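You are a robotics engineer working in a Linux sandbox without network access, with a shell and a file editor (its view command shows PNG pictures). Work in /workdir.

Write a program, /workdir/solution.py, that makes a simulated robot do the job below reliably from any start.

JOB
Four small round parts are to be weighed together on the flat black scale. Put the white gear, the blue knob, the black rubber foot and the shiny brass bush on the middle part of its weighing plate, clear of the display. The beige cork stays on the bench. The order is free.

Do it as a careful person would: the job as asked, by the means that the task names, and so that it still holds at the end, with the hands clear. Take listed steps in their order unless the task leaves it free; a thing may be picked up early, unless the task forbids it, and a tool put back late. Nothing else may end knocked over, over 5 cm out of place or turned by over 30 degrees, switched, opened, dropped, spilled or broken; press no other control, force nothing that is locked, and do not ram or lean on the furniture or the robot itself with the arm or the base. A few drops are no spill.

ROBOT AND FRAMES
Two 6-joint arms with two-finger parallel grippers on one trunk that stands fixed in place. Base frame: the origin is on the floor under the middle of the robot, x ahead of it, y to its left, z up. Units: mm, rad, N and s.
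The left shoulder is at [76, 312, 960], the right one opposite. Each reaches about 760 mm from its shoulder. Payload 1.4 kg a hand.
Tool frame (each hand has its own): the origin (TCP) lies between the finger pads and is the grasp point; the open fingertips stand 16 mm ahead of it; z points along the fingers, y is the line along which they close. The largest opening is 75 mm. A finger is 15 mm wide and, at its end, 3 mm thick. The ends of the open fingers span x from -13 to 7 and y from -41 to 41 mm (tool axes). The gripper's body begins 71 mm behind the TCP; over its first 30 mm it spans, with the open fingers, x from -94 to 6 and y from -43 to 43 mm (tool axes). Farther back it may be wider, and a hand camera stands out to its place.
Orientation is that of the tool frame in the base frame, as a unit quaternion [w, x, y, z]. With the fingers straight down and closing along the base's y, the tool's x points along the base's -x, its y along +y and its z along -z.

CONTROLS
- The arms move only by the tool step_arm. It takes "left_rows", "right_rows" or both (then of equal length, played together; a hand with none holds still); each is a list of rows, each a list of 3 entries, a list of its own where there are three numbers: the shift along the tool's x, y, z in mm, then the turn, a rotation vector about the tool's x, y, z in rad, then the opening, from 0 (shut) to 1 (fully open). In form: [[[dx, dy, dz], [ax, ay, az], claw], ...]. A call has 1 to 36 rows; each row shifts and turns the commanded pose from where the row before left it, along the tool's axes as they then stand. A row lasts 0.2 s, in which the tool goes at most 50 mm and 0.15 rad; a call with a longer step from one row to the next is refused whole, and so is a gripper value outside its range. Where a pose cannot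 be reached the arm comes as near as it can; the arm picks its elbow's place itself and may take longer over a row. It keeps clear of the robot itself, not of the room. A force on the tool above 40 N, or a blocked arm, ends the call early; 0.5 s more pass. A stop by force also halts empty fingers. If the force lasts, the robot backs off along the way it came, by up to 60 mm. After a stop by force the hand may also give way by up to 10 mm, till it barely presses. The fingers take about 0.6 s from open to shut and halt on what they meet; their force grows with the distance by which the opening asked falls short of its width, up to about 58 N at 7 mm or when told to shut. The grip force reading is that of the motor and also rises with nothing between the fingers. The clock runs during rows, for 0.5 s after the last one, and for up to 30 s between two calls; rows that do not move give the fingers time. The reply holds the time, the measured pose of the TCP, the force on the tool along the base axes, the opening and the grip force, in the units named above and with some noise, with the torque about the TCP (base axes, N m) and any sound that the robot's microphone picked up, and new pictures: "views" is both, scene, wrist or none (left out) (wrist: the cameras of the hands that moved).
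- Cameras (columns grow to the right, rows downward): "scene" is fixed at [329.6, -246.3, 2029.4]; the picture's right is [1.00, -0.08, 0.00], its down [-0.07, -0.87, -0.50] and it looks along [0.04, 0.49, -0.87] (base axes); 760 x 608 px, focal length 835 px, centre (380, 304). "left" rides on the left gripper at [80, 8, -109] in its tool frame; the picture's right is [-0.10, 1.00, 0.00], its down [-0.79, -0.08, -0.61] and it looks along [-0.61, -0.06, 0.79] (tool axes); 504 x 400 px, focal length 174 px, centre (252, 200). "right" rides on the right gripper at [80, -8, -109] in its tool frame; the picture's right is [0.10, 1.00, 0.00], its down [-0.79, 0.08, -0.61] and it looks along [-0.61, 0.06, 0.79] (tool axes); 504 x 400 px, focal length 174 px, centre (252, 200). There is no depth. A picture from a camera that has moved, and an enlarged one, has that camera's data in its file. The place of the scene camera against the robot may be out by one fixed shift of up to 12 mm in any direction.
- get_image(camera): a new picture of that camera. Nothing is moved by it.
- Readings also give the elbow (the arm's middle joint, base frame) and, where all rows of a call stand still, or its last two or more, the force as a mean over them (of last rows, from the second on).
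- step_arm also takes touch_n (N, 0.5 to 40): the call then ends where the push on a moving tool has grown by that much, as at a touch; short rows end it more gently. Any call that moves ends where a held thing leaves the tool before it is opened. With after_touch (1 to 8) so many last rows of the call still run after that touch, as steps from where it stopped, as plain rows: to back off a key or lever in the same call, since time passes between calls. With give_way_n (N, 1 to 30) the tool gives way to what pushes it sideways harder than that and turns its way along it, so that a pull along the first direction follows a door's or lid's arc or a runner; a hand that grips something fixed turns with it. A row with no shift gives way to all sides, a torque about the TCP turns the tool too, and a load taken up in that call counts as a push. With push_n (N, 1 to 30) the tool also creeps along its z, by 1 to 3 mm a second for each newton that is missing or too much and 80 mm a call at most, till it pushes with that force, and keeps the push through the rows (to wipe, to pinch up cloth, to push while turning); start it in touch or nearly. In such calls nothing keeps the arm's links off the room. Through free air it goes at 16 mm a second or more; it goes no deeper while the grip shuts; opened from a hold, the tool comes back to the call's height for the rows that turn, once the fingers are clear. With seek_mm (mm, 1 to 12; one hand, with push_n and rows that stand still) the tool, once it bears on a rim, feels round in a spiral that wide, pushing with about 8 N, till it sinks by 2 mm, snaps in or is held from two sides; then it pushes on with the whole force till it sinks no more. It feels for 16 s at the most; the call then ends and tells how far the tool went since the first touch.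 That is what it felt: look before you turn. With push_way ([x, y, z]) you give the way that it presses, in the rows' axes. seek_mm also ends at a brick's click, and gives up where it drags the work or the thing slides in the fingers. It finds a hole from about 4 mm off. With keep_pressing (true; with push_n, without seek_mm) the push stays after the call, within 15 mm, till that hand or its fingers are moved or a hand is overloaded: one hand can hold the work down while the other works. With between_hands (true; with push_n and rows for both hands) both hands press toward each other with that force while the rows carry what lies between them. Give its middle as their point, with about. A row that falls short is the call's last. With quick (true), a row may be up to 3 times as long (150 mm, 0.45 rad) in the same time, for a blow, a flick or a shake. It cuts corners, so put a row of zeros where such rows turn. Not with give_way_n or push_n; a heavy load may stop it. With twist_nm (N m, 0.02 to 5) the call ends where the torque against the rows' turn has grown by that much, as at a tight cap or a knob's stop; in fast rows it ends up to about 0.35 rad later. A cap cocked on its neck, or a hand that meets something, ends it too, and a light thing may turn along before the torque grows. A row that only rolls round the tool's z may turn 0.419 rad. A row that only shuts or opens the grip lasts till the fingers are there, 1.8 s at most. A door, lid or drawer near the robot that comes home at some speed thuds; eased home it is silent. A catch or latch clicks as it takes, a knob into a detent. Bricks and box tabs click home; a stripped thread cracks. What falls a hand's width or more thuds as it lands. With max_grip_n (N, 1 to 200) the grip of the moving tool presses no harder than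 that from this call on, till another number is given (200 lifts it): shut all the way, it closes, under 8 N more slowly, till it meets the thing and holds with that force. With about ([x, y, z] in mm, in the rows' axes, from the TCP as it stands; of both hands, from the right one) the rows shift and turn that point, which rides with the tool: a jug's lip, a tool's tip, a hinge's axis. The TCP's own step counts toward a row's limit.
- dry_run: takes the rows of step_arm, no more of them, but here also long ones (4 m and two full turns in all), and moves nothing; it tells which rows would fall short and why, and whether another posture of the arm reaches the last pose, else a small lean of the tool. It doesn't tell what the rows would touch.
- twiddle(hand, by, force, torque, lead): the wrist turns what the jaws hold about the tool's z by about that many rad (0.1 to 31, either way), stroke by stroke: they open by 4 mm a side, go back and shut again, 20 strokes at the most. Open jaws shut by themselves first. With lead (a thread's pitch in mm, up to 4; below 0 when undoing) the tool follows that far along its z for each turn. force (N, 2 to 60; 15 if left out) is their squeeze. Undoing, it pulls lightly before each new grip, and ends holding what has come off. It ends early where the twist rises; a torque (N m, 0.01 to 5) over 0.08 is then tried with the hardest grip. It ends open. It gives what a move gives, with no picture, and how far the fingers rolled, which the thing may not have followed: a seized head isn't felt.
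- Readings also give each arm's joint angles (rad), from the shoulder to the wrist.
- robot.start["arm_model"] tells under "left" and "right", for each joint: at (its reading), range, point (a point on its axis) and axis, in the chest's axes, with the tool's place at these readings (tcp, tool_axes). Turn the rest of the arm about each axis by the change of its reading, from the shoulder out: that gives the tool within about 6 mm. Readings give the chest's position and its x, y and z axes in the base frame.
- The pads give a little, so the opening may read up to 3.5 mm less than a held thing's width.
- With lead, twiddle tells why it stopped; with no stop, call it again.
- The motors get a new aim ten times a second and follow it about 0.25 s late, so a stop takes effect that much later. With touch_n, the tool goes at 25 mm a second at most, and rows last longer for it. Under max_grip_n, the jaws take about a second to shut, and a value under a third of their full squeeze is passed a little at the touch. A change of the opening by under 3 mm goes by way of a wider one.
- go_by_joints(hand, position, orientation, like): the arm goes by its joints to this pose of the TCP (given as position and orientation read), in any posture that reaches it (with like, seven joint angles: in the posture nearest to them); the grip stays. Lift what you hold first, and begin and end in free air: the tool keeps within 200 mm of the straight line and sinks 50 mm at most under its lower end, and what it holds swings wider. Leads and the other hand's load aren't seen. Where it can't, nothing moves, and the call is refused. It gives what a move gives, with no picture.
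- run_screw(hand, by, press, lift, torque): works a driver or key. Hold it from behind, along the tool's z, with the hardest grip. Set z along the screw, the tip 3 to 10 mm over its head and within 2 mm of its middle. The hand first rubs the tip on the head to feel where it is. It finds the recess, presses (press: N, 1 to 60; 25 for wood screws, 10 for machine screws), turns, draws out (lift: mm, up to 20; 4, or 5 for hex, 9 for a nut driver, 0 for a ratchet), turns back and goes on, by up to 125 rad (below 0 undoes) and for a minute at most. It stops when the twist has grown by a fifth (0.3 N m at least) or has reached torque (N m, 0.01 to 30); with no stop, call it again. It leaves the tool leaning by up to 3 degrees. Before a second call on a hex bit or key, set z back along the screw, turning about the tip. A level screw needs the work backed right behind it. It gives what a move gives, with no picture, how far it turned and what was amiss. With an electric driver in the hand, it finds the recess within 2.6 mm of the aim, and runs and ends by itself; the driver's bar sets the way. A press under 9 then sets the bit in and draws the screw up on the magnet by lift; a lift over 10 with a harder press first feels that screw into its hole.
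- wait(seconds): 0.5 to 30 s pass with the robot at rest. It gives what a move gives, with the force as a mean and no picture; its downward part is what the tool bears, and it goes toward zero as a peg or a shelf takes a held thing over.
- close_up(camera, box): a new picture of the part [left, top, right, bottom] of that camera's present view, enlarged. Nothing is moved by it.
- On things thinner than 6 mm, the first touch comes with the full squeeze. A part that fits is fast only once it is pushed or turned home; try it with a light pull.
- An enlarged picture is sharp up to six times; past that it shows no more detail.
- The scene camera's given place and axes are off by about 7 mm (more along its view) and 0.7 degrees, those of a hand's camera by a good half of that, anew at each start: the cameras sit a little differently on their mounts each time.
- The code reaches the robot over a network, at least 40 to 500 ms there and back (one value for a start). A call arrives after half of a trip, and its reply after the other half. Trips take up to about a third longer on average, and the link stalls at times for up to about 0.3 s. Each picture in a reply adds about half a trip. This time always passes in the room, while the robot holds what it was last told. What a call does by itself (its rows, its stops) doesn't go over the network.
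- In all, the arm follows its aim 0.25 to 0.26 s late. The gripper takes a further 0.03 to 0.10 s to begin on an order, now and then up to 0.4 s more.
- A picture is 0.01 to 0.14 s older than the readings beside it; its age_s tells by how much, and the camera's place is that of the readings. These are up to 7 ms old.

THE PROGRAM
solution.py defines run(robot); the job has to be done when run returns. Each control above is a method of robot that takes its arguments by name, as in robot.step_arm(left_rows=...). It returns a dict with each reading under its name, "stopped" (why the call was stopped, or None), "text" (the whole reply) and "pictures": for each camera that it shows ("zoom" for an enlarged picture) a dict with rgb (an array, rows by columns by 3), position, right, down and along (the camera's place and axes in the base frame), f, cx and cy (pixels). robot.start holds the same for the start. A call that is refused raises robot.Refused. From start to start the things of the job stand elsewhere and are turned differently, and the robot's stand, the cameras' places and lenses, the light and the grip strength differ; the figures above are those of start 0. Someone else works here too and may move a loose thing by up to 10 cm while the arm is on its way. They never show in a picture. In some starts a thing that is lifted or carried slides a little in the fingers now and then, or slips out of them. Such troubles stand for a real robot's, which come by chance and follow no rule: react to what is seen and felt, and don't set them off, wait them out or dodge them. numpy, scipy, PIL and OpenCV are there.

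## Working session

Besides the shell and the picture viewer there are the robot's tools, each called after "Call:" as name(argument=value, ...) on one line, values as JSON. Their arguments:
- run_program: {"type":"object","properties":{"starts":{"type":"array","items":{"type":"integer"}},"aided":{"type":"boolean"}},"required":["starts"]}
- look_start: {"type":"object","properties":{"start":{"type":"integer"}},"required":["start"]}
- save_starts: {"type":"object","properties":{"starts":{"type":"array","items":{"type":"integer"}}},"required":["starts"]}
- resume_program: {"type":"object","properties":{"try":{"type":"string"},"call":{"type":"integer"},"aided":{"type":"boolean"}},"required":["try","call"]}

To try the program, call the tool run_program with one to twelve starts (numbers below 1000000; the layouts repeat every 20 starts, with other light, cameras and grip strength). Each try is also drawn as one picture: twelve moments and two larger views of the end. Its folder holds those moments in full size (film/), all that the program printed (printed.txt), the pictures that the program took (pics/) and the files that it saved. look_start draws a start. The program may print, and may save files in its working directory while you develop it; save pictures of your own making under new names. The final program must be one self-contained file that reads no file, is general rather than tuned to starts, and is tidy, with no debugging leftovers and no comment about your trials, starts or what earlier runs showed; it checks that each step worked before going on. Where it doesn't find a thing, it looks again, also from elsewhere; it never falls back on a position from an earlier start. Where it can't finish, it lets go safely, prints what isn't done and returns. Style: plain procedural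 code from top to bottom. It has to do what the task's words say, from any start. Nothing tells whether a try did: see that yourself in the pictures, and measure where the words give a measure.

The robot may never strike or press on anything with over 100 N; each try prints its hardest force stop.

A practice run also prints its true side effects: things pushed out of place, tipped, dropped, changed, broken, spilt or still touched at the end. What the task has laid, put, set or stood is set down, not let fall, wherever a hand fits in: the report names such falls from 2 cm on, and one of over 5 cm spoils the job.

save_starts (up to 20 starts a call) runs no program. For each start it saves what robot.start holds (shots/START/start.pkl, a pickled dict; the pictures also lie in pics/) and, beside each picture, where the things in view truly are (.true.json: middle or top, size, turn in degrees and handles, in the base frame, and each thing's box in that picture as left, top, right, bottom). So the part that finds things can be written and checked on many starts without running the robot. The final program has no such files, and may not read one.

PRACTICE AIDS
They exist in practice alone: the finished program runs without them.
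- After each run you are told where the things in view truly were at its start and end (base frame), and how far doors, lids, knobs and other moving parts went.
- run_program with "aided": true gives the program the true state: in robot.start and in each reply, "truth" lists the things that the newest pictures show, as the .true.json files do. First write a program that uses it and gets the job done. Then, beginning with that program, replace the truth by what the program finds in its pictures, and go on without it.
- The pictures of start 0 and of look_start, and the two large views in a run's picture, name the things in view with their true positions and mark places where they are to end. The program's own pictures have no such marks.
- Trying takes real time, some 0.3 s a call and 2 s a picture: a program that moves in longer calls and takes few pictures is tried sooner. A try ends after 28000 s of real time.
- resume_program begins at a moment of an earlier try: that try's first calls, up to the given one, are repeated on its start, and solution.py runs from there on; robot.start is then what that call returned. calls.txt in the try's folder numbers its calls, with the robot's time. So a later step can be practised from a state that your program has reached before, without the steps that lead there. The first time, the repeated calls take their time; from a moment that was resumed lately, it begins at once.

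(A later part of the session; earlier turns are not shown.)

Call:
run_program(starts=[400,401,402,403,404,405,406,407,408,409])

```text
start 400: the program ran to its end; ended at 419 s after 186 calls; force stops 0; side effects: none; picture: runs/041_start400/film.png
truly, at the start (base frame, mm): nylon gear middle [510.0, 442.0, 926.0], turned 119.0 degrees; bench scale pan top [578.0, 277.0, 938.0], turned -90.0 degrees; brass bush middle [343.0, 137.0, 929.0], turned 43.0 degrees; control knob middle [667.0, 499.0, 929.0], turned -158.0 degrees; rubber foot middle [372.0, 228.0, 927.0], turned 135.0 degrees; printer door middle [186.0, 743.0, 1170.0], turned to 0.0 degrees (shut 0.0, open 115.0); printer start button middle [310.0, 746.0, 967.0], slid to -0.0 (shut 0.0, open 3.0); filament printer middle [219.0, 940.0, 1171.0], turned 0.0 degrees; bench scale tare button middle [474.0, 222.0, 939.0], slid to -0.0 (shut 0.0, open 2.0)
truly, at the end (base frame, mm): nylon gear middle [553.0, 258.0, 944.0], turned 93.0 degrees; bench scale pan top [578.0, 277.0, 938.0], turned -90.0 degrees; brass bush middle [618.0, 242.0, 947.0], turned 81.0 degrees; control knob middle [549.0, 311.0, 947.0], turned -172.0 degrees; rubber foot middle [611.0, 299.0, 945.0], turned 148.0 degrees; bench scale tare button middle [474.0, 222.0, 939.0], slid to -0.0 (shut 0.0, open 2.0); bench scale middle [560.0, 277.0, 929.0], turned -90.0 degrees; cork stopper middle [600.0, 97.0, 931.0], turned -90.0 degrees
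truly, parts that move: printer door turns from 0 (shut) to 115 (open) degrees: 0 at the start, 0 to 0 on the way, 0 at the end; printer start button slides from 0 (shut) to 3 (open) mm: -0 at the start, -0 to -0 on the way, -0 at the end; bench scale tare button slides from 0 (shut) to 2 (open) mm: -0 at the start, -0 to -0 on the way, -0 at the end
The gear is 27 mm within the middle of the plate.
The knob is 20 mm within the middle of the plate.
The foot is 19 mm within the middle of the plate.
The bush is 19 mm within the middle of the plate.

start 401: the program ran to its end; ended at 288 s after 153 calls; force stops 0; side effects: none; picture: runs/041_start401/film.png
truly, at the start (base frame, mm): nylon gear middle [395.0, 205.0, 926.0], turned -90.0 degrees; bench scale pan top [578.0, -18.0, 938.0], turned -90.0 degrees; brass bush middle [429.0, -183.0, 929.0], turned 174.0 degrees; control knob middle [613.0, 119.0, 929.0], turned -153.0 degrees; rubber foot middle [492.0, 149.0, 927.0], turned 23.0 degrees; bench scale middle [560.0, -18.0, 929.0], turned -90.0 degrees; bench scale tare button middle [474.0, -73.0, 939.0], slid to -0.0 (shut 0.0, open 2.0)
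truly, at the end (base frame, mm): nylon gear middle [613.0, 17.0, 944.0], turned -101.0 degrees; bench scale pan top [578.0, -18.0, 938.0], turned -90.0 degrees; brass bush middle [609.0, -42.0, 947.0], turned -178.0 degrees; control knob middle [555.0, -51.0, 947.0], turned -156.0 degrees; rubber foot middle [547.0, 10.0, 945.0], turned 12.0 degrees; bench scale tare button middle [474.0, -73.0, 939.0], slid to -0.0 (shut 0.0, open 2.0); cork stopper middle [600.0, -198.0, 931.0], turned -90.0 degrees; bench scale middle [560.0, -18.0, 929.0], turned -90.0 degrees
truly, parts that move: bench scale tare button slides from 0 (shut) to 2 (open) mm: -0 at the start, -0 to -0 on the way, -0 at the end
The gear is 16 mm within the middle of the plate.
The knob is 22 mm within the middle of the plate.
The foot is 23 mm within the middle of the plate.
The bush is 30 mm within the middle of the plate.

start 402: the program ran to its end; ended at 365 s after 189 calls; force stops 0; side effects: none; picture: runs/041_start402/film.png
truly, at the start (base frame, mm): nylon gear middle [492.0, 127.0, 926.0], turned -8.0 degrees; bench scale pan top [578.0, -7.0, 938.0], turned -90.0 degrees; brass bush middle [343.0, -165.0, 929.0], turned 135.0 degrees; control knob middle [768.0, 194.0, 929.0], turned 73.0 degrees; rubber foot middle [384.0, 138.0, 927.0], turned 16.0 degrees; bench scale tare button middle [474.0, -62.0, 939.0], slid to -0.0 (shut 0.0, open 2.0); bench scale middle [560.0, -7.0, 929.0], turned -90.0 degrees
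truly, at the end (base frame, mm): nylon gear middle [616.0, 22.0, 944.0], turned -12.0 degrees; bench scale pan top [578.0, -7.0, 938.0], turned -90.0 degrees; brass bush middle [604.0, -40.0, 947.0], turned 134.0 degrees; control knob middle [553.0, 19.0, 947.0], turned 51.0 degrees; rubber foot middle [548.0, -34.0, 945.0], turned 7.0 degrees; bench scale tare button middle [474.0, -62.0, 939.0], slid to -0.0 (shut 0.0, open 2.0); cork stopper middle [600.0, -187.0, 931.0], turned -90.0 degrees; bench scale middle [560.0, -7.0, 929.0], turned -90.0 degrees
truly, parts that move: bench scale tare button slides from 0 (shut) to 2 (open) mm: -0 at the start, -0 to -0 on the way, -0 at the end
The gear is 16 mm within the middle of the plate.
The knob is 28 mm within the middle of the plate.
The foot is 24 mm within the middle of the plate.
The bush is 27 mm within the middle of the plate.

start 403: the program ran to its end; ended at 334 s after 152 calls; force stops 0; side effects: none; picture: runs/041_start403/film.png
truly, at the start (base frame, mm): nylon gear middle [577.0, 406.0, 926.0], turned 113.0 degrees; bench scale pan top [578.0, 175.0, 938.0], turned -90.0 degrees; brass bush middle [422.0, 175.0, 929.0], turned -39.0 degrees; control knob middle [660.0, 336.0, 929.0], turned -96.0 degrees; rubber foot middle [415.0, 282.0, 927.0], turned 98.0 degrees; bench scale tare button middle [474.0, 120.0, 939.0], slid to -0.0 (shut 0.0, open 2.0); bench scale middle [560.0, 175.0, 929.0], turned -90.0 degrees; printer start button middle [310.0, 646.0, 967.0], slid to -0.0 (shut 0.0, open 3.0); printer door middle [186.0, 643.0, 1170.0], turned to 0.0 degrees (shut 0.0, open 115.0); printer heater dial middle [50.0, 641.0, 956.0], turned to 0.0 degrees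 (shut 0.0, open 90.0); cork stopper middle [600.0, -5.0, 931.0], turned -90.0 degrees
truly, at the end (base frame, mm): nylon gear middle [558.0, 201.0, 944.0], turned 49.0 degrees; bench scale pan top [578.0, 175.0, 938.0], turned -90.0 degrees; brass bush middle [619.0, 206.0, 947.0], turned -61.0 degrees; control knob middle [609.0, 154.0, 947.0], turned -114.0 degrees; rubber foot middle [549.0, 146.0, 945.0], turned 83.0 degrees; bench scale tare button middle [474.0, 120.0, 939.0], slid to -0.0 (shut 0.0, open 2.0); bench scale middle [560.0, 175.0, 929.0], turned -90.0 degrees; printer start button middle [310.0, 646.0, 967.0], slid to -0.0 (shut 0.0, open 3.0); printer door middle [186.0, 643.0, 1170.0], turned to 0.0 degrees (shut 0.0, open 115.0); printer heater dial middle [50.0, 641.0, 956.0], turned to 0.0 degrees (shut 0.0, open 90.0)
truly, parts that move: bench scale tare button slides from 0 (shut) to 2 (open) mm: -0 at the start, -0 to -0 on the way, -0 at the end; printer start button slides from 0 (shut) to 3 (open) mm: -0 at the start, -0 to -0 on the way, -0 at the end; printer door turns from 0 (shut) to 115 (open) degrees: 0 at the start, 0 to 0 on the way, 0 at the end; printer heater dial turns from 0 (shut) to 90 (open) degrees: 0 at the start, 0 to 0 on the way, 0 at the end; build plate slides from 0 (shut) to 200 (open) mm: -0 at the start, -0 to -0 on the way, -0 at the end
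The gear is 27 mm within the middle of the plate.
The knob is 26 mm within the middle of the plate.
The foot is 24 mm within the middle of the plate.
The bush is 23 mm within the middle of the plate.

start 404: the program ran to its end; ended at 302 s after 151 calls; force stops 0; side effects: none; picture: runs/041_start404/film.png
truly, at the start (base frame, mm): nylon gear middle [402.0, 457.0, 926.0], turned 1.0 degrees; bench scale pan top [609.0, 230.0, 938.0], turned -90.0 degrees; brass bush middle [375.0, 102.0, 929.0], turned 145.0 degrees; control knob middle [634.0, 387.0, 929.0], turned -78.0 degrees; rubber foot middle [568.0, 369.0, 927.0], turned -93.0 degrees; printer heater dial middle [50.0, 741.0, 956.0], turned to 0.0 degrees (shut 0.0, open 90.0); printer door middle [186.0, 743.0, 1170.0], turned to 0.0 degrees (shut 0.0, open 115.0); printer start button middle [310.0, 746.0, 967.0], slid to -0.0 (shut 0.0, open 3.0); build plate middle [180.0, 951.0, 1018.0], slid to -0.0 (shut 0.0, open 200.0); filament printer middle [219.0, 940.0, 1171.0], turned 0.0 degrees
truly, at the end (base frame, mm): nylon gear middle [592.0, 258.0, 944.0], turned -30.0 degrees; bench scale pan top [609.0, 230.0, 938.0], turned -90.0 degrees; brass bush middle [654.0, 260.0, 947.0], turned 175.0 degrees; control knob middle [647.0, 207.0, 947.0], turned -96.0 degrees; rubber foot middle [581.0, 198.0, 945.0], turned -82.0 degrees; bench scale tare button middle [505.0, 175.0, 939.0], slid to -0.0 (shut 0.0, open 2.0); bench scale middle [591.0, 230.0, 929.0], turned -90.0 degrees
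truly, parts that move: printer heater dial turns from 0 (shut) to 90 (open) degrees: 0 at the start, 0 to 0 on the way, 0 at the end; printer door turns from 0 (shut) to 115 (open) degrees: 0 at the start, 0 to 0 on the way, 0 at the end; printer start button slides from 0 (shut) to 3 (open) mm: -0 at the start, -0 to -0 on the way, -0 at the end; build plate slides from 0 (shut) to 200 (open) mm: -0 at the start, -0 to -0 on the way, -0 at the end; bench scale tare button slides from 0 (shut) to 2 (open) mm: -0 at the start, -0 to -0 on the way, -0 at the end
The gear is 24 mm within the middle of the plate.
The knob is 18 mm within the middle of the plate.
The foot is 21 mm within the middle of the plate.
The bush is 20 mm within the middle of the plate.

start 405: the program ran to its end; ended at 380 s after 176 calls; force stops 0; side effects: none; picture: runs/041_start405/film.png
truly, at the start (base frame, mm): nylon gear middle [561.0, 431.0, 926.0], turned -30.0 degrees; bench scale pan top [578.0, 284.0, 938.0], turned -90.0 degrees; brass bush middle [366.0, 122.0, 929.0], turned 153.0 degrees; control knob middle [713.0, 432.0, 929.0], turned -63.0 degrees; rubber foot middle [511.0, 423.0, 927.0], turned 91.0 degrees; printer heater dial middle [50.0, 741.0, 956.0], turned to 0.0 degrees (shut 0.0, open 90.0); printer door middle [186.0, 743.0, 1170.0], turned to 0.0 degrees (shut 0.0, open 115.0); printer start button middle [310.0, 746.0, 967.0], slid to -0.0 (shut 0.0, open 3.0); build plate middle [180.0, 951.0, 1018.0], slid to -0.0 (shut 0.0, open 200.0); filament printer middle [219.0, 940.0, 1171.0], turned 0.0 degrees
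truly, at the end (base frame, mm): nylon gear middle [559.0, 313.0, 944.0], turned -29.0 degrees; bench scale pan top [578.0, 284.0, 938.0], turned -90.0 degrees; brass bush middle [549.0, 250.0, 947.0], turned 176.0 degrees; control knob middle [612.0, 256.0, 947.0], turned -64.0 degrees; rubber foot middle [615.0, 319.0, 945.0], turned 92.0 degrees; bench scale tare button middle [474.0, 229.0, 939.0], slid to -0.0 (shut 0.0, open 2.0); bench scale middle [560.0, 284.0, 929.0], turned -90.0 degrees; cork stopper middle [600.0, 104.0, 931.0], turned -90.0 degrees
truly, parts that move: printer heater dial turns from 0 (shut) to 90 (open) degrees: 0 at the start, 0 to 0 on the way, 0 at the end; printer door turns from 0 (shut) to 115 (open) degrees: 0 at the start, 0 to 0 on the way, 0 at the end; printer start button slides from 0 (shut) to 3 (open) mm: -0 at the start, -0 to -0 on the way, -0 at the end; build plate slides from 0 (shut) to 200 (open) mm: -0 at the start, -0 to -0 on the way, -0 at the end; bench scale tare button slides from 0 (shut) to 2 (open) mm: -0 at the start, -0 to -0 on the way, -0 at the end
The gear is 22 mm within the middle of the plate.
The knob is 20 mm within the middle of the plate.
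The foot is 20 mm within the middle of the plate.
The bush is 27 mm within the middle of the plate.

start 406: the program ran to its end; ended at 336 s after 152 calls; force stops 0; side effects: none; picture: runs/041_start406/film.png
truly, at the start (base frame, mm): nylon gear middle [526.0, 377.0, 926.0], turned -169.0 degrees; bench scale pan top [530.0, 130.0, 938.0], turned -90.0 degrees; brass bush middle [348.0, 139.0, 929.0], turned -6.0 degrees; control knob middle [590.0, 333.0, 929.0], turned -129.0 degrees; rubber foot middle [396.0, 284.0, 927.0], turned 95.0 degrees; printer heater dial middle [50.0, 641.0, 956.0], turned to 0.0 degrees (shut 0.0, open 90.0); printer door middle [186.0, 643.0, 1170.0], turned to 0.0 degrees (shut 0.0, open 115.0); printer start button middle [310.0, 646.0, 967.0], slid to -0.0 (shut 0.0, open 3.0); build plate middle [180.0, 851.0, 1018.0], slid to -0.0 (shut 0.0, open 200.0); filament printer middle [219.0, 840.0, 1171.0], turned 0.0 degrees; filament spool middle [407.0, 870.0, 1184.0], turned 0.0 degrees
truly, at the end (base frame, mm): nylon gear middle [509.0, 154.0, 944.0], turned 133.0 degrees; bench scale pan top [530.0, 130.0, 938.0], turned -90.0 degrees; brass bush middle [568.0, 159.0, 947.0], turned -6.0 degrees; control knob middle [563.0, 109.0, 947.0], turned -154.0 degrees; rubber foot middle [499.0, 100.0, 945.0], turned 74.0 degrees; bench scale tare button middle [426.0, 75.0, 939.0], slid to -0.0 (shut 0.0, open 2.0); bench scale middle [512.0, 130.0, 929.0], turned -90.0 degrees; printer start button middle [310.0, 646.0, 967.0], slid to -0.0 (shut 0.0, open 3.0); printer door middle [186.0, 643.0, 1170.0], turned to 0.0 degrees (shut 0.0, open 115.0); printer heater dial middle [50.0,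 641.0, 956.0], turned to 0.0 degrees (shut 0.0, open 90.0); cork stopper middle [552.0, -50.0, 931.0], turned -90.0 degrees
truly, parts that move: printer heater dial turns from 0 (shut) to 90 (open) degrees: 0 at the start, 0 to 0 on the way, 0 at the end; printer door turns from 0 (shut) to 115 (open) degrees: 0 at the start, 0 to 0 on the way, 0 at the end; printer start button slides from 0 (shut) to 3 (open) mm: -0 at the start, -0 to -0 on the way, -0 at the end; build plate slides from 0 (shut) to 200 (open) mm: -0 at the start, -0 to -0 on the way, -0 at the end; bench scale tare button slides from 0 (shut) to 2 (open) mm: -0 at the start, -0 to -0 on the way, -0 at the end
The gear is 27 mm within the middle of the plate.
The knob is 21 mm within the middle of the plate.
The foot is 22 mm within the middle of the plate.
The bush is 24 mm within the middle of the plate.

start 407: the program ran to its end; ended at 318 s after 153 calls; force stops 0; side effects: none; picture: runs/041_start407/film.png
truly, at the start (base frame, mm): nylon gear middle [410.0, 244.0, 926.0], turned -121.0 degrees; bench scale pan top [578.0, 8.0, 938.0], turned -90.0 degrees; brass bush middle [376.0, 110.0, 929.0], turned -72.0 degrees; control knob middle [650.0, 272.0, 929.0], turned -59.0 degrees; rubber foot middle [452.0, 139.0, 927.0], turned -1.0 degrees; printer start button middle [310.0, 646.0, 967.0], slid to -0.0 (shut 0.0, open 3.0); printer door middle [186.0, 643.0, 1170.0], turned to 0.0 degrees (shut 0.0, open 115.0); bench scale tare button middle [474.0, -47.0, 939.0], slid to -0.0 (shut 0.0, open 2.0); bench scale middle [560.0, 8.0, 929.0], turned -90.0 degrees
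truly, at the end (base frame, mm): nylon gear middle [556.0, 36.0, 944.0], turned -143.0 degrees; bench scale pan top [578.0, 8.0, 938.0], turned -90.0 degrees; brass bush middle [547.0, -27.0, 947.0], turned -76.0 degrees; control knob middle [599.0, -17.0, 947.0], turned -88.0 degrees; rubber foot middle [614.0, 40.0, 945.0], turned -19.0 degrees; bench scale tare button middle [474.0, -47.0, 939.0], slid to -0.0 (shut 0.0, open 2.0); printer start button middle [310.0, 646.0, 967.0], slid to -0.0 (shut 0.0, open 3.0); printer door middle [186.0, 643.0, 1170.0], turned to 0.0 degrees (shut 0.0, open 115.0); cork stopper middle [600.0, -172.0, 931.0], turned -90.0 degrees; printer heater dial middle [50.0, 641.0, 956.0], turned to 0.0 degrees (shut 0.0, open 90.0); bench scale middle [560.0, 8.0, 929.0], turned -90.0 degrees
truly, parts that move: printer start button slides from 0 (shut) to 3 (open) mm: -0 at the start, -0 to -0 on the way, -0 at the end; printer door turns from 0 (shut) to 115 (open) degrees: 0 at the start, 0 to 0 on the way, 0 at the end; bench scale tare button slides from 0 (shut) to 2 (open) mm: -0 at the start, -0 to -0 on the way, -0 at the end; printer heater dial turns from 0 (shut) to 90 (open) degrees: 0 at the start, 0 to 0 on the way, 0 at the end
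The gear is 25 mm within the middle of the plate.
The knob is 28 mm within the middle of the plate.
The foot is 20 mm within the middle of the plate.
The bush is 25 mm within the middle of the plate.

start 408: the program ran to its end; ended at 336 s after 155 calls; force stops 0; side effects: none; picture: runs/041_start408/film.png
truly, at the start (base frame, mm): nylon gear middle [526.0, 256.0, 926.0], turned -103.0 degrees; bench scale pan top [578.0, -50.0, 938.0], turned -90.0 degrees; brass bush middle [513.0, -162.0, 929.0], turned -81.0 degrees; control knob middle [636.0, 269.0, 929.0], turned 178.0 degrees; rubber foot middle [519.0, 126.0, 927.0], turned -26.0 degrees; printer start button middle [310.0, 646.0, 967.0], slid to -0.0 (shut 0.0, open 3.0); printer door middle [186.0, 643.0, 1170.0], turned to 0.0 degrees (shut 0.0, open 115.0); bench scale tare button middle [474.0, -105.0, 939.0], slid to -0.0 (shut 0.0, open 2.0); cork stopper middle [600.0, -230.0, 931.0], turned -90.0 degrees; bench scale middle [560.0, -50.0, 929.0], turned -90.0 degrees
truly, at the end (base frame, mm): nylon gear middle [554.0, -78.0, 944.0], turned -116.0 degrees; bench scale pan top [578.0, -50.0, 938.0], turned -90.0 degrees; brass bush middle [609.0, -85.0, 947.0], turned -135.0 degrees; control knob middle [607.0, -18.0, 947.0], turned 151.0 degrees; rubber foot middle [549.0, -20.0, 945.0], turned -37.0 degrees; bench scale tare button middle [474.0, -105.0, 939.0], slid to -0.0 (shut 0.0, open 2.0); printer start button middle [310.0, 646.0, 967.0], slid to -0.0 (shut 0.0, open 3.0); cork stopper middle [600.0, -230.0, 931.0], turned -90.0 degrees; printer door middle [186.0, 643.0, 1170.0], turned to 0.0 degrees (shut 0.0, open 115.0); bench scale middle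 [560.0, -50.0, 929.0], turned -90.0 degrees
truly, parts that move: printer start button slides from 0 (shut) to 3 (open) mm: -0 at the start, -0 to -0 on the way, -0 at the end; printer door turns from 0 (shut) to 115 (open) degrees: 0 at the start, 0 to 0 on the way, 0 at the end; bench scale tare button slides from 0 (shut) to 2 (open) mm: -0 at the start, -0 to -0 on the way, -0 at the end; front case latch turns from 0 (shut) to 80 (open) degrees: 0 at the start, 0 to 0 on the way, 0 at the end
The gear is 23 mm within the middle of the plate.
The knob is 22 mm within the middle of the plate.
The foot is 22 mm within the middle of the plate.
The bush is 26 mm within the middle of the plate.

start 409: the program ran to its end; ended at 411 s after 183 calls; force stops 0; side effects: none; picture: runs/041_start409/film.png
truly, at the start (base frame, mm): nylon gear middle [513.0, 208.0, 926.0], turned -80.0 degrees; bench scale pan top [578.0, -15.0, 938.0], turned -90.0 degrees; brass bush middle [451.0, -156.0, 929.0], turned -7.0 degrees; control knob middle [725.0, 229.0, 929.0], turned 100.0 degrees; rubber foot middle [412.0, 24.0, 927.0], turned 109.0 degrees; printer start button middle [310.0, 646.0, 967.0], slid to -0.0 (shut 0.0, open 3.0); printer door middle [186.0, 643.0, 1170.0], turned to 0.0 degrees (shut 0.0, open 115.0); bench scale middle [560.0, -15.0, 929.0], turned -90.0 degrees; bench scale tare button middle [474.0, -70.0, 939.0], slid to -0.0 (shut 0.0, open 2.0); printer heater dial middle [50.0, 641.0, 956.0], turned to 0.0 degrees (shut 0.0, open 90.0)
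truly, at the end (base frame, mm): nylon gear middle [611.0, 5.0, 944.0], turned -111.0 degrees; bench scale pan top [578.0, -15.0, 938.0], turned -90.0 degrees; brass bush middle [613.0, -47.0, 947.0], turned -4.0 degrees; control knob middle [549.0, 6.0, 947.0], turned 76.0 degrees; rubber foot middle [550.0, -48.0, 945.0], turned 108.0 degrees; bench scale tare button middle [474.0, -70.0, 939.0], slid to -0.0 (shut 0.0, open 2.0); printer start button middle [310.0, 646.0, 967.0], slid to -0.0 (shut 0.0, open 3.0); printer door middle [186.0, 643.0, 1170.0], turned to 0.0 degrees (shut 0.0, open 115.0); cork stopper middle [600.0, -195.0, 931.0], turned -90.0 degrees; printer heater dial middle [50.0, 641.0, 956.0], turned to 0.0 degrees (shut 0.0, open 90.0); bench scale middle [560.0, -15.0, 929.0], turned -90.0 degrees
truly, parts that move: printer start button slides from 0 (shut) to 3 (open) mm: -0 at the start, -0 to -0 on the way, -0 at the end; printer door turns from 0 (shut) to 115 (open) degrees: 0 at the start, 0 to 0 on the way, 0 at the end; bench scale tare button slides from 0 (shut) to 2 (open) mm: -0 at the start, -0 to -0 on the way, -0 at the end; printer heater dial turns from 0 (shut) to 90 (open) degrees: 0 at the start, 0 to 0 on the way, 0 at the end
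The gear is 19 mm within the middle of the plate.
The knob is 23 mm within the middle of the plate.
The foot is 24 mm within the middle of the plate.
The bush is 28 mm within the middle of the plate.
```

```bash
cd /workdir && wc -l solution.py && cat solution.py
```

```text
1212 solution.py
"""Put the gear, the knob, the rubber foot and the brass bush on the middle of the scale.

The scene camera finds the things, a hand camera aims each grip, and touch ends each
setting down. A pose is [x, y, z, heading, lean, roll]: the fingers lean from straight
down toward the heading, and with no roll they close level. Units are mm and rad.
"""
import itertools

import cv2
import numpy as np
from scipy import ndimage, optimize
from scipy.spatial.transform import Rotation

BENCH = 920.0
UP = np.array([0.0, 0.0, 1.0])
DARK = [(-1.5, 0, 0), (0, -1.5, 0)]

# solids: the thing as stacked cones of (radius, height) rings.
# rim: radii just within and just beyond its edge, and that edge's height; faint: its least contrast.
# on_wood, on_black: mixes of red, green and blue in which it stands out from the bench or the plate.
# grip, opening: the fingers' gap on it and on the way to it; tips: their height over its underside.
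THINGS = {
    "gear": dict(radius=19, height=12, solids=[[(19, 0.3), (19, 11.4)]],
                 rim=(13.5, 21, 11), faint=40, grip=32, opening=54, tips=2.0,
                 on_wood=[(-3, 0, 3), (0, 0, 1)], on_black=[(0, 1.5, 0), (-1, 0, 1)]),
    "knob": dict(radius=16, height=18,
                 solids=[[(15.6, 0), (15.6, 3), (14.1, 4.1)], [(10.4, 4), (9.8, 16.6), (8.8, 17.6)]],
                 rim=(14.5, 18, 3), faint=20, grip=20, opening=48, tips=8.0,
                 on_wood=[(-1.5, 0, 1.5), (0, -3, 3)], on_black=[(-1.5, 0, 1.5), (0, 0, 1)]),
    "foot": dict(radius=15.5, height=14, solids=[[(15.2, 0), (15.2, 1), (11.8, 13.5)]],
                 rim=(10.6, 13.4, 13.5), faint=8, grip=29, opening=48, tips=2.0,
                 on_wood=DARK, on_black=[(0.8, 0.8, 0.8), (-0.8, -0.8, -0.8)]),
    "bush": dict(radius=9, height=18, solids=[[(8.3, 0), (9.2, 1), (9.2, 17.2), (8.3, 18.2)]],
                 rim=(4, 7.2, 17.5), faint=40, grip=17, opening=40, tips=4.0,
                 on_wood=[(0, 0, -3.5), (1.5, 0, -3)], on_black=[(0, 1.5, -1.5), (1, 0, 0)]),
    "cork": dict(radius=14, height=22, solids=[[(14, 0), (12, 22)]]),
}
PARTS = ("gear", "knob", "foot", "bush")

# The scale's own x runs from its display end to its far end.
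SCALE_HALF = np.array([110.0, 85.0])
SCALE_CORNER = 20.0
SCALE_HEIGHT = 18.0
DISPLAY_X = -86.0
BUTTON = np.array([-86.0, -55.0, 0.0])
MIDDLE_X = 18.0
MIDDLE_HALF = 70.0

FULL_OPENING = 75.0
GRIP_N = 28.0
LEAVING_SPARE = 15.0
FINGERTIPS = np.array([3.0, 0.0, 16.0])
HAND_CAMERA = np.array([85.0, 0.0, -116.0])
TRAVEL_Z = BENCH + 95.0
UPPER_ARM, FOREARM, WRIST_LINK, HAND_LENGTH, HAND_OFFSET = 264.0, 252.2, 74.0, 166.3, 44.0
SHOULDER_OFFSET = 20.0
USUAL_OFFSET = 10 * UP
LEAST_SLACK = 3.0
LEANS = np.radians(np.arange(15.0, 56.0, 2.5))
PRESS = 13.0
CARRY_GAP = 23.0
EASY_REACH = 590.0
MOST_TRIES = 10


# ---------------------------------------------------------------- moving an arm

def tool_axes(poses):
    """The tool's axes, as columns, at one pose or many."""
    angles = poses[..., 3:] * [1, -1, 1] + [0, np.pi, 0]
    return Rotation.from_euler("ZYZ", angles.reshape(-1, 3)).as_matrix().reshape(*angles.shape, 3)


def shifted(poses, shift):
    moved = np.array(poses, float)
    moved[..., :3] += shift
    return moved


def take_readings(arm, reply):
    w, x, y, z = reply[arm["name"] + "_orientation"]
    arm["position"] = np.array(reply[arm["name"] + "_position"], float)
    arm["axes"] = Rotation.from_quat([x, y, z, w]).as_matrix()
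    arm["width"] = reply[arm["name"] + "_width"]


def lean_toward(arm, heading):
    return np.arctan2(arm["axes"][:, 2] @ level(heading), -arm["axes"][2, 2])


def start_from_readings(arm):
    """Take the measured pose as the commanded one, as at the start and after a stop."""
    x, y, z = arm["axes"].T
    if z[2] < -0.94:
        heading, roll = np.arctan2(-y[0], y[1]), 0.0
    else:
        heading, roll = np.arctan2(z[1], z[0]), np.arctan2(y[2], -x[2])
    arm["pose"] = np.array([*arm["position"], heading, lean_toward(arm, heading), roll])
    arm["command"] = (arm["position"], arm["axes"])


def new_arm(robot, name):
    first_joint = robot.start["arm_model"][name]["point"][0]
    base = np.array(robot.start["chest position"]) + [first_joint[0], first_joint[1], 0]
    arm = dict(name=name, base=base, opening=FULL_OPENING, mount=None, offset=USUAL_OFFSET, plate_offset=None)
    take_readings(arm, robot.start)
    start_from_readings(arm)
    return arm


def polar(arm, points):
    """Distance and bearing of points from the arm's upright axis."""
    x, y = points[..., 0] - arm["base"][0], points[..., 1] - arm["base"][1]
    return np.hypot(x, y), np.arctan2(y, x)


def level(bearing):
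    return np.stack([np.cos(bearing), np.sin(bearing), np.zeros_like(bearing)], -1)


def pose_at(arm, distance, bearing, z, lean):
    x, y, _ = arm["base"] + distance * level(bearing)
    return np.array([x, y, z, bearing, lean, 0.0])


def reach_left(arm, poses):
    """How much farther the arm could stretch at each pose, and if its wrist is within range."""
    x, y, z = np.moveaxis(tool_axes(poses), -1, 0)
    wrist = poses[..., :3] - HAND_OFFSET * x - HAND_LENGTH * z
    distance, bearing = polar(arm, wrist)
    pitch = np.arctan2((z * level(bearing)).sum(-1), -z[..., 2])
    out = distance - SHOULDER_OFFSET - WRIST_LINK * np.sin(pitch)
    up = wrist[..., 2] - arm["base"][2] + WRIST_LINK * np.cos(pitch)
    span = np.hypot(out, up)
    cosine = (span ** 2 + FOREARM ** 2 - UPPER_ARM ** 2) / (2 * span * FOREARM)
    forearm_pitch = np.arctan2(out, -up) - np.arccos(np.clip(cosine, -1, 1))
    front = np.cos(pitch)[..., None] * level(bearing) + np.sin(pitch)[..., None] * UP
    roll = np.arctan2((y * front).sum(-1), -(x * front).sum(-1))
    in_range = (forearm_pitch - pitch < 1.72) & (np.abs(roll) < 1.95) & (out > 90)
    return UPPER_ARM + FOREARM - span, in_range


def drawn_in(arm, poses, slack):
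    """The poses, brought toward the arm's base where they leave it less than this slack."""
    outward = level(polar(arm, poses)[1])
    for _ in range(3):
        poses = shifted(poses, np.minimum(reach_left(arm, poses)[0] - slack, 0)[..., None] * outward)
    return poses


def above(arm, pose, height):
    """A pose so far over this one, in which an outstretched arm is stretched no farther."""
    return drawn_in(arm, shifted(pose, height * UP), np.clip(reach_left(arm, pose)[0], LEAST_SLACK + 1, 40))


def path_to(arm, goal):
    """Closely spaced poses that swing round the arm's base to the goal."""
    start = arm["pose"]
    (r0, b0), (r1, b1) = polar(arm, start), polar(arm, goal)
    share = np.linspace(0, 1, 300)
    poses = start + share[:, None] * (goal - start)
    poses[:, :2] = (arm["base"] + (r0 + share * (r1 - r0))[:, None] * level(b0 + share * (b1 - b0)))[:, :2]
    return poses


def paced(arm, path, step):
    """One pose of the path for each row, setting off and stopping gently so that nothing sways."""
    path = drawn_in(arm, path, LEAST_SLACK)
    elbow = 2 * np.arccos(np.clip(1 - reach_left(arm, path)[0] / (UPPER_ARM + FOREARM), 0, 1))
    paces = np.column_stack([path[:, :3] / step, path[:, 3:] / 0.08, elbow / 0.08])
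    rows = np.cumsum(np.linalg.norm(np.diff(paces, axis=0), axis=1) + 1e-9)
    count = int(rows[-1]) + 4
    eased = rows[-1] * (1 - np.cos(np.pi * np.arange(1, count + 1) / count)) / 2
    return path[1:][np.minimum(np.searchsorted(rows, eased), len(rows) - 1)]


def follow(robot, arm, poses):
    """Play the poses as rows and rest a moment. False if the robot ended the move early."""
    position, axes = arm["command"]
    claw = float(np.clip(arm["opening"] / FULL_OPENING, 0, 1))
    rows = []
    for pose in [*poses, poses[-1]]:
        shift = pose[:3] - position
        turn = Rotation.from_matrix(axes.T @ tool_axes(pose)).as_rotvec()
        count = int(max(np.linalg.norm(shift) / 48, np.linalg.norm(turn) / 0.14)) + 1
        for _ in range(count):
            rows.append([(axes.T @ shift / count).tolist(), (turn / count).tolist(), claw])
            axes = axes @ Rotation.from_rotvec(turn / count).as_matrix()
        position = pose[:3]
    arm["pose"], arm["command"] = np.array(poses[-1]), (position, axes)
    for first in range(0, len(rows), 36):
        try:
            reply = robot.step_arm(**{arm["name"] + "_rows": rows[first:first + 36]}, max_grip_n=GRIP_N)
            take_readings(arm, reply)
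            trouble = reply["stopped"] or ("out of reach" in reply["text"] and "out of reach")
        except robot.Refused as refusal:
            trouble = f"refused ({refusal})"
        if trouble:
            print(f"The {arm['name']} arm stopped early: {trouble}")
            start_from_readings(arm)
            return False
    return True


def move(robot, arm, goal, step=30.0):
    return follow(robot, arm, paced(arm, path_to(arm, goal), step))


def settle(robot, arm, goal, within):
    """Nudge the command till the soft joints have truly brought the tool to the goal."""
    for _ in range(14):
        miss = goal - [*arm["position"], goal[3], lean_toward(arm, goal[3]), goal[5]]
        if np.all(np.abs(miss[:3]) < within):
            return True
        lead = (arm["pose"] + 0.7 * miss - goal) * [1, 1, 1, 0, 1, 0]
        lead = np.clip(lead, [-50, -50, -PRESS - 3, 0, -0.1, 0], [50, 50, 90, 0, 0.1, 0])
        if not move(robot, arm, goal + lead, 8.0):
            return False
    return np.all(np.abs(goal[:3] - arm["position"]) < 2.5 * np.asarray(within))


def touch_down(robot, arm, goal):
    """Sink over the goal in small steps till the tool no longer follows its command."""
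    heights = [arm["position"][2]]
    while heights[-1] > goal[2] - 30:
        miss = np.clip(goal[:2] - arm["position"][:2], -2, 2)
        if not move(robot, arm, shifted(arm["pose"], [*(0.5 * miss), -3.5])):
            return False
        heights.append(arm["position"][2])
        if len(heights) > 2 and heights[-3] - heights[-1] < 2 and heights[-1] - arm["pose"][2] > PRESS:
            return True
    return False


def set_opening(robot, arm, opening):
    arm["opening"] = opening
    return follow(robot, arm, [arm["pose"]] * 2)


def rise(robot, arm):
    """Go up to the height at which the hand clears everything on the bench."""
    missing = TRAVEL_Z - arm["pose"][2]
    goal = shifted(arm["pose"], missing * UP)
    goal[4] = max(goal[4], LEANS[0])
    return missing < 5 or move(robot, arm, goal, 14.0)


def travel(robot, arm, goal):
    """Bring the empty hand over the goal, at a safe height."""
    return rise(robot, arm) and move(robot, arm, above(arm, goal, max(TRAVEL_Z - goal[2], 0)))


def park(robot, arm, bearing=0.0):
    """Fold the arm back, out of the scene camera's view of the bench."""
    goal = pose_at(arm, 185.0, bearing, TRAVEL_Z + 15, LEANS[0])
    for _ in range(3):
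        if not np.allclose(goal, arm["pose"]) and rise(robot, arm):
            arm["opening"] = FULL_OPENING
            move(robot, arm, goal)


# ---------------------------------------------------------------- fitting outlines in a picture

def camera_axes(picture):
    return np.array([picture["right"], picture["down"], picture["along"]], float)


def project(picture, points):
    """Pixel coordinates of points in the base frame."""
    seen = (points - np.asarray(picture["position"])) @ camera_axes(picture).T
    middle = np.array([picture["cx"], picture["cy"]]) - 0.5
    return middle + picture["f"] * seen[..., :2] / np.maximum(seen[..., 2:], 1.0)


def sight_line(picture, pixel):
    """The direction in which a pixel looks, scaled to a depth of one."""
    middle = np.array([picture["cx"], picture["cy"]]) - 0.5
    return np.append((pixel - middle) / picture["f"], 1.0) @ camera_axes(picture)


def sample(image, pixels):
    """Interpolated values of a grey or colour image at [column, row] places."""
    rows = np.clip(pixels, -1, 4000).astype(np.float32).reshape(-1, *pixels.shape[-2:])
    values = cv2.remap(np.ascontiguousarray(image), rows, None, cv2.INTER_LINEAR,
                       borderMode=cv2.BORDER_REPLICATE)
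    return values.reshape(pixels.shape[:-1] + image.shape[2:]).astype(np.float32)


def ramp(values, low, high):
    return np.clip((values - low) / (high - low), 0, 1)


def colour_match(name, colours):
    """How well (0 to 1) each colour fits the named part."""
    red, green, blue = np.moveaxis(colours.astype(np.float32), -1, 0)
    warmth = (red - blue) / (red + blue + 20)
    if name == "bush":
        return ramp((green - blue) / (green + blue + 20), 0.2, 0.3)
    if name == "knob":
        return ramp(warmth, -0.08, -0.14)
    return ramp(np.abs(warmth), 0.2, 0.13) * (ramp(green, 38, 60) if name == "gear" else ramp(green, 110, 80))


def ring(radius, height=0.0, count=32):
    return radius * level(np.arange(count) * 2 * np.pi / count) + height * UP


def solids_of(name):
    return [np.vstack([ring(*circle) for circle in solid]) for solid in THINGS[name]["solids"]]


def tipped_solids(name):
    """The part's solids upside down, and on its side in eight directions."""
    rings, height = THINGS[name]["solids"], THINGS[name]["height"]
    on_side = np.pi / 2 + np.arctan((rings[0][0][0] - rings[-1][-1][0]) / height)
    rests = []
    for angles in [(np.pi, 0), *((on_side, k * np.pi / 4) for k in range(8))]:
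        solids = [Rotation.from_euler("yz", angles).apply(solid - height / 2 * UP) for solid in solids_of(name)]
        rests.append([solid - np.vstack(solids)[:, 2].min() * UP for solid in solids])
    return rests


def silhouette(picture, solids, place, count=48):
    """Points and outward normals along the outline of convex solids that stand at a place."""
    hulls = [cv2.convexHull(project(picture, solid + place).astype(np.float32))[:, 0] for solid in solids]
    points, normals = [], []
    for hull in hulls:
        sides = np.roll(hull, -1, 0) - hull
        lengths = np.linalg.norm(sides, axis=1) + 1e-6
        ends = np.cumsum(lengths)
        along = (np.arange(count) + 0.5) / count * ends[-1]
        k = np.searchsorted(ends, along)
        ways = sides[k] / lengths[k, None]
        for point, way in zip(hull[k] + ways * (along - ends[k] + lengths[k])[:, None], ways):
            if all(cv2.pointPolygonTest(other, tuple(map(float, point)), True) < -1
                   for other in hulls if other is not hull):
                points.append(point)
                normals.append([way[1], -way[0]])
    return np.array(points), np.array(normals)


def contrast_image(picture, name, on_black):
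    """Channels in one of which a part, or the fingers, is brighter than the wood or the black plate."""
    rgb = picture["rgb"].astype(np.float32)
    if on_black:
        return np.log(rgb + 8) @ np.float32(THINGS[name]["on_black"]).T
    tints = THINGS[name]["on_wood"] if name in PARTS else DARK
    return rgb @ np.float32(tints).T / np.float32(max(np.percentile(rgb[..., 0], 80), 60))


def fit_outline(picture, name, outline, guess, across, along, on_black=False, by_colour=False):
< truncated lines 354-892 >
...HINGS[name]["opening"], scale, but(things, name))


def crowding(name, places, scale, others):
    """The cost of standing a part at these places, for nearness to the border and to other things."""
    gaps = [away - THINGS[name]["radius"] for away, _ in obstacles(places, scale, others)[1:]]
    return tightness(margin(name, scale, places) - 4, 7.0) + sum(tightness(gap - 4, 7.0) for gap in gaps)


def share_out(arms, names, scale, things):
    """An arm and a spot on the plate for each named part, so that all fit and can be reached."""
    spots = grid(54, 3.0).reshape(-1, 3) + [MIDDLE_X, 0, 0]
    places = from_plate(scale, spots)
    staying = {name: place for name, place in things.items() if name not in names}

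    def strain(arm, points):
        distance = polar(arm, points)[0]
        return np.exp((distance - 650) / 25) + distance / 1000

    strains = {name: np.array([strain(arm, places + plate_offset(arm)) + strain(arm, things[name]) for arm in arms])
               for name in names}
    alone = {name: strains[name].min(0) + crowding(name, places, scale, staying) for name in names}

    def costs(name, chosen, share):
        gaps = [np.linalg.norm(spots - spots[k], axis=1) - THINGS[name]["radius"] - THINGS[other]["radius"]
                for other, k in but(chosen, name).items()]
        return alone[name] + share * sum(tightness(gap - 4, 7.0) for gap in gaps)

    quarters = [np.linalg.norm(spots - [MIDDLE_X + x, y, 0], axis=1).argmin() for x in (-30, 30) for y in (-30, 30)]
    choices = [dict(zip(names, first)) for first in itertools.permutations(quarters, len(names))]
    for chosen in choices:
        for name in names * 5:
            chosen[name] = costs(name, chosen, 1.0).argmin()
    best = min(choices, key=lambda chosen: sum(costs(name, chosen, 0.5)[k] for name, k in chosen.items()))
    return [(arms[strains[name][:, k].argmin()], name, spots[k]) for name, k in best.items()]


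def putting_grips(arm, name, spot, scale, things):
    others = but(things, name)
    steps = grid(15, 5.0).reshape(-1, 3)
    places = from_plate(scale, spot + steps)
    costs = crowding(name, places, scale, others) + ((steps / 12) ** 2).sum(1)
    return best_grips(arm, name, places, costs, plate_offset(arm), THINGS[name]["grip"] + LEAVING_SPARE, scale, others)


def tilt_cost(tilt):
    """The cost of setting a part down at another lean than it was taken with."""
    return np.where(np.abs(tilt) < np.radians(13), (tilt / np.radians(9)) ** 2, np.inf)


def plan(arm, name, spot, scale, things):
    """The cost of moving a part to a spot, and the grip; no grip if it must be drawn in first."""
    grips, taking = taking_grips(arm, name, scale, things)
    putting = putting_grips(arm, name, spot, scale, things)[1]
    costs = taking + (putting + tilt_cost(LEANS - LEANS[:, None])).min(1) + 0.5 * (LEANS - 0.4) ** 2
    far_out = taking.min() > 0.9 and polar(arm, things[name])[0] > EASY_REACH + 10
    if far_out or costs.min() == np.inf:
        return putting.min() + 20, None
    return costs.min(), grips[costs.argmin()]


# ---------------------------------------------------------------- handling a part

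def learn_offset(arm, part, seen):
    """Keep how far the arm's place of a part is off the scene camera's, unless its outline was faint."""
    if part["support"] > 0.8 or arm["offset"] is USUAL_OFFSET:
        arm["offset"] = part["place"] - seen


def sight_from_above(robot, arm, name, seen, offset, pose, scale):
    """Go over the pose and find the part with the hand's camera. None if it isn't about where it was seen.

    On or against the scale less of its outline shows, so the search keeps closer to that place.
    """
    if not travel(robot, arm, shifted(pose, offset)):
        return None
    part = dict(name=name, place=seen + offset, solids=solids_of(name),
                on_black=stands_on_plate(seen), by_scale=beyond_scale(scale, seen) < 45)
    across, along = (32, 20) if part["by_scale"] and offset is not USUAL_OFFSET else (50, 40)
    return look_at(robot, arm, part, across, along, tipped_solids(name))


def locate(robot, arm, name, pose, opening, look_around, scale, things):
    """Hover over a part with this opening. Gives it as the hand's camera finds it, or None.

    Where the two cameras differ in a new way, the scene is surveyed again to see that the part is still there.
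    """
    seen = things[name]
    offset = plate_offset(arm) if stands_on_plate(seen) else arm["offset"]
    for _ in range(3):
        arm["opening"] = opening
        part = sight_from_above(robot, arm, name, seen, offset, pose, scale)
        if part is None:
            break
        if offset is not USUAL_OFFSET and np.linalg.norm(part["place"] - seen - offset) < 22:
            learn_offset(arm, part, seen)
            return part
        offset = part["place"] - seen
        _, now = look_around()
        if name not in now or np.linalg.norm(now[name] - seen) > 7:
            break
    print(f"The {name} isn't where it was seen.")
    return None


def home_in(robot, arm, part, pose_for, heights):
    """Come down toward pose_for(place), looking anew at each height. Gives the part as last seen, or None."""
    for height in heights:
        if not settle(robot, arm, above(arm, pose_for(part["place"]), height), [2.5, 2.5, 4.0]):
            return None
        closer = look_at(robot, arm, part, 15, 12)
        if closer is not None and np.linalg.norm(closer["place"] - part["place"]) < 7 + 0.3 * height:
            part = closer
        elif not part["by_scale"] or part["support"] > 0.85:
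            print(f"The {part['name']} doesn't show where it did from higher up.")
            return None
    return part


def pressing_pose(arm, name, place, side):
    """The pose, with the hand rolled on its side, that hooks the shut fingertips over a part's top."""
    bearing = polar(arm, place)[1]
    top_radius = THINGS[name]["solids"][-1][-1][0]
    tips = place + (THINGS[name]["height"] + 2) * UP + (top_radius + 2) * level(bearing)
    for lean in np.radians(np.arange(45.0, 69.0)):
        pose = np.array([*tips, bearing - side * np.radians(14), lean, side * np.radians(84)])
        pose = shifted(pose, -tool_axes(pose) @ FINGERTIPS)
        if reach_left(arm, pose)[0] > 12:
            break
    return drawn_in(arm, pose, LEAST_SLACK)


def plan_slide(arm, name, scale, things):
    """The side to roll the hand to, and the shift that draws a part in where there is most room."""
    seen, others = things[name], but(things, name)
    distance, bearing = polar(arm, seen)
    length = 30.0 if stands_on_plate(seen) else np.clip(distance - EASY_REACH, 30.0, 160.0)

    def hindrance(choice):
        side, swing = choice
        shifts = -np.linspace(0, length, 12)[:, None] * level(bearing + swing)
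        poses = shifted([pressing_pose(arm, name, seen, side)] * len(shifts), shifts)
        gaps = [away - THINGS[name]["radius"] for away, _ in obstacles(seen + shifts, scale, others)]
        if stands_on_plate(seen):
            gaps[0] = margin(name, scale, seen + shifts)
        gaps.append(room_round(poses, 0.0, seen[2], scale, others))
        return (np.maximum(15 - np.array(gaps), 0) ** 2).sum(0).mean() + abs(swing)

    side, swing = min(itertools.product((-1, 1), np.linspace(-1, 1, 9)), key=hindrance)
    return side, -length * level(bearing + swing)


def draw_in(robot, arm, name, look_around, scale, things):
    """Slide a part that is too far out or too hemmed in for a grip toward the arm, under the fingertips."""
    side, shift = plan_slide(arm, name, scale, things)
    part = locate(robot, arm, name, pressing_pose(arm, name, things[name], side), 0.0, look_around, scale, things)
    if part is None:
        return
    taller = max(np.vstack(part["solids"])[:, 2].max() - THINGS[name]["height"], 0)

    def pose_for(at):
        return pressing_pose(arm, name, at + taller * UP, side)

    part = home_in(robot, arm, part, pose_for, (30, 12))
    if part is None or not touch_down(robot, arm, pose_for(part["place"])):
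        return
    count = int(np.linalg.norm(shift) / 20) + 1
    for _ in range(count):
        pose = shifted(arm["pose"], shift / count)
        pose[2] = arm["position"][2] - PRESS
        if not move(robot, arm, pose, 6.0):
            return


def holds(arm, name):
    return 5 < arm["width"] < 2 * THINGS[name]["radius"] + 8


def take(robot, arm, name, grip, spot, look_around, scale, things):
    """Grip a part. Gives the pose in which it was gripped, or None."""
    part = locate(robot, arm, name, grip, FULL_OPENING, look_around, scale, things)
    if part is None:
        return None
    _, grip = plan(arm, name, spot, scale, things)
    if grip is None or not travel(robot, arm, shifted(grip, arm["offset"])):
        return None
    arm["opening"] = THINGS[name]["opening"]

    def pose_for(at):
        return grip_pose(name, at, grip[3], grip[4])

    part = home_in(robot, arm, part, pose_for, (THINGS[name]["height"] + 10, 5))
    if part is None or not settle(robot, arm, pose_for(part["place"]), 1.5):
        return None
    learn_offset(arm, part, things[name])
    set_opening(robot, arm, 0.0)
    if holds(arm, name):
        return np.array([*arm["position"], *grip[3:]])
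    print(f"The grip missed the {name}.")
    set_opening(robot, arm, THINGS[name]["opening"])
    return None


def carry(robot, arm, name, goal, offsets, scale, others):
    """Carry a part to just over the goal, no higher than it takes to clear what is on the way."""
    path = path_to(arm, goal)
    underside = -grip_pose(name, np.zeros(3), goal[3], goal[4])[:3]
    rim = (underside + ring(THINGS[name]["radius"], count=8)) @ tool_axes(goal)
    balls = np.vstack([hand_balls(arm["width"]), np.pad(rim, ((0, 0), (0, 1)))])
    centres = centres_at(shifted(path, -np.linspace(*offsets, len(path))), balls)
    ground = np.max([top - 0.6 * np.maximum(away - 20, 0) for away, top in obstacles(centres, scale, others)], 0)
    lift = (np.maximum(ground, BENCH) + CARRY_GAP + balls[:, 3] - centres[..., 2]).max(-1)
    path = shifted(path, lift[:, None] * UP)
    return move(robot, arm, path[0], 8.0) and holds(arm, name) and follow(robot, arm, paced(arm, path, 16.0))


def release(robot, arm, name):
    """Stop pressing down, then open the fingers a little."""
    move(robot, arm, np.array([*arm["position"], *arm["pose"][3:]]))
    set_opening(robot, arm, max(arm["width"], THINGS[name]["grip"]) + LEAVING_SPARE)


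def put_on_scale(robot, arm, name, taken, spot, scale, things):
    """Set the held part on the plate, or else back.

    Gives its place on the plate by the arm's readings, or None.
    """
    offset = arm["offset"]
    for _ in range(4):
        grips, costs = putting_grips(arm, name, spot, scale, things)
        costs = costs + tilt_cost(LEANS - taken[4])
        if costs.min() == np.inf:
            break
        grip = grips[costs.argmin()]
        goal = shifted(grip, plate_offset(arm))
        arrived = carry(robot, arm, name, goal, (offset, plate_offset(arm)), scale, but(things, name))
        if not holds(arm, name):
            print(f"The {name} slipped out of the fingers.")
            return None
        offset = plate_offset(arm)
        now = find_scale_again(robot.get_image(camera="scene")["pictures"]["scene"], scale)
        if now is not None and np.linalg.norm((now - scale) * [1, 1, 0, 60]) > 12:
            print("The scale has been moved.")
            things = {other: from_plate(now, on_plate(scale, place)) if stands_on_plate(place) else place
                      for other, place in things.items()}
            scale = now
        elif arrived and touch_down(robot, arm, goal):
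            place = arm["position"] - grip_pose(name, np.zeros(3), grip[3], grip[4])[:3]
            release(robot, arm, name)
            return place
    print(f"The {name} can't be set on the scale now, so it goes back.")
    carry(robot, arm, name, taken, (offset, arm["offset"]), scale, but(things, name))
    if holds(arm, name):
        touch_down(robot, arm, taken)
    release(robot, arm, name)
    return None


# ---------------------------------------------------------------- the job

def next_move(arms, names, tries, scale, things):
    """The arm, part, spot and grip to go on with: far spots first, and failed parts last.

    Where no part can go to the spot allotted to it, any arm and spot will do. None if there is no way.
    """
    def rank(choice):
        arm, name, spot, cost, _ = choice
        return 0.2 * cost + 2 * tries[name] - polar(arm, from_plate(scale, spot))[0] / 50

    any_spot = grid(45, 30.0).reshape(-1, 3) + [MIDDLE_X, 0, 0]
    for allotted in (share_out(arms, names, scale, things), itertools.product(arms, names, any_spot)):
        choices = [(arm, name, spot, *plan(arm, name, spot, scale, things)) for arm, name, spot in allotted]
        arm, name, spot, cost, grip = min(choices, key=rank)
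        if cost < np.inf:
            return arm, name, spot, grip
    return None


def run(robot):
    arms = [new_arm(robot, name) for name in ("left", "right")]
    tries = dict.fromkeys(PARTS, 0)
    _, first_picture = next(views(robot, arms))

    def look_around():
        return survey(robot, arms, first_picture)

    # A thing that doesn't show now is still kept clear of, where it was last seen or set.
    known = {}
    scale, things = look_around()
    while scale is not None:
        known.update(things)
        names = [name for name in PARTS
                 if name in things and margin(name, scale, things[name]) < 0 and tries[name] < MOST_TRIES]
        chosen = next_move(arms, names, tries, scale, known) if names else None
        if chosen is None:
            break
        arm, name, spot, grip = chosen
        tries[name] += 1
        place = None
        if not calibrate(robot, arm):
            print(f"The {arm['name']} camera doesn't show the fingertips plainly.")
        elif grip is None:
            draw_in(robot, arm, name, look_around, scale, known)
        else:
            taken = take(robot, arm, name, grip, spot, look_around, scale, known)
            if taken is not None:
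                place = put_on_scale(robot, arm, name, taken, spot, scale, known)
        scale, things = look_around()
        if place is not None:
            known[name] = place - plate_offset(arm)
            if name in things and np.linalg.norm(known[name] - things[name]) < 30:
                arm["plate_offset"] = place - things[name]

    if scale is None:
        print("Not done: the scale wasn't found.")
        return
    for name in PARTS:
        if name not in things:
            print(f"Not done: the {name} wasn't found.")
        elif margin(name, scale, things[name]) < 0:
            print(f"Not done: the {name} isn't on the middle of the plate.")
        else:
            print(f"The {name} is {margin(name, scale, things[name]):.0f} mm within the middle of the plate.")
```

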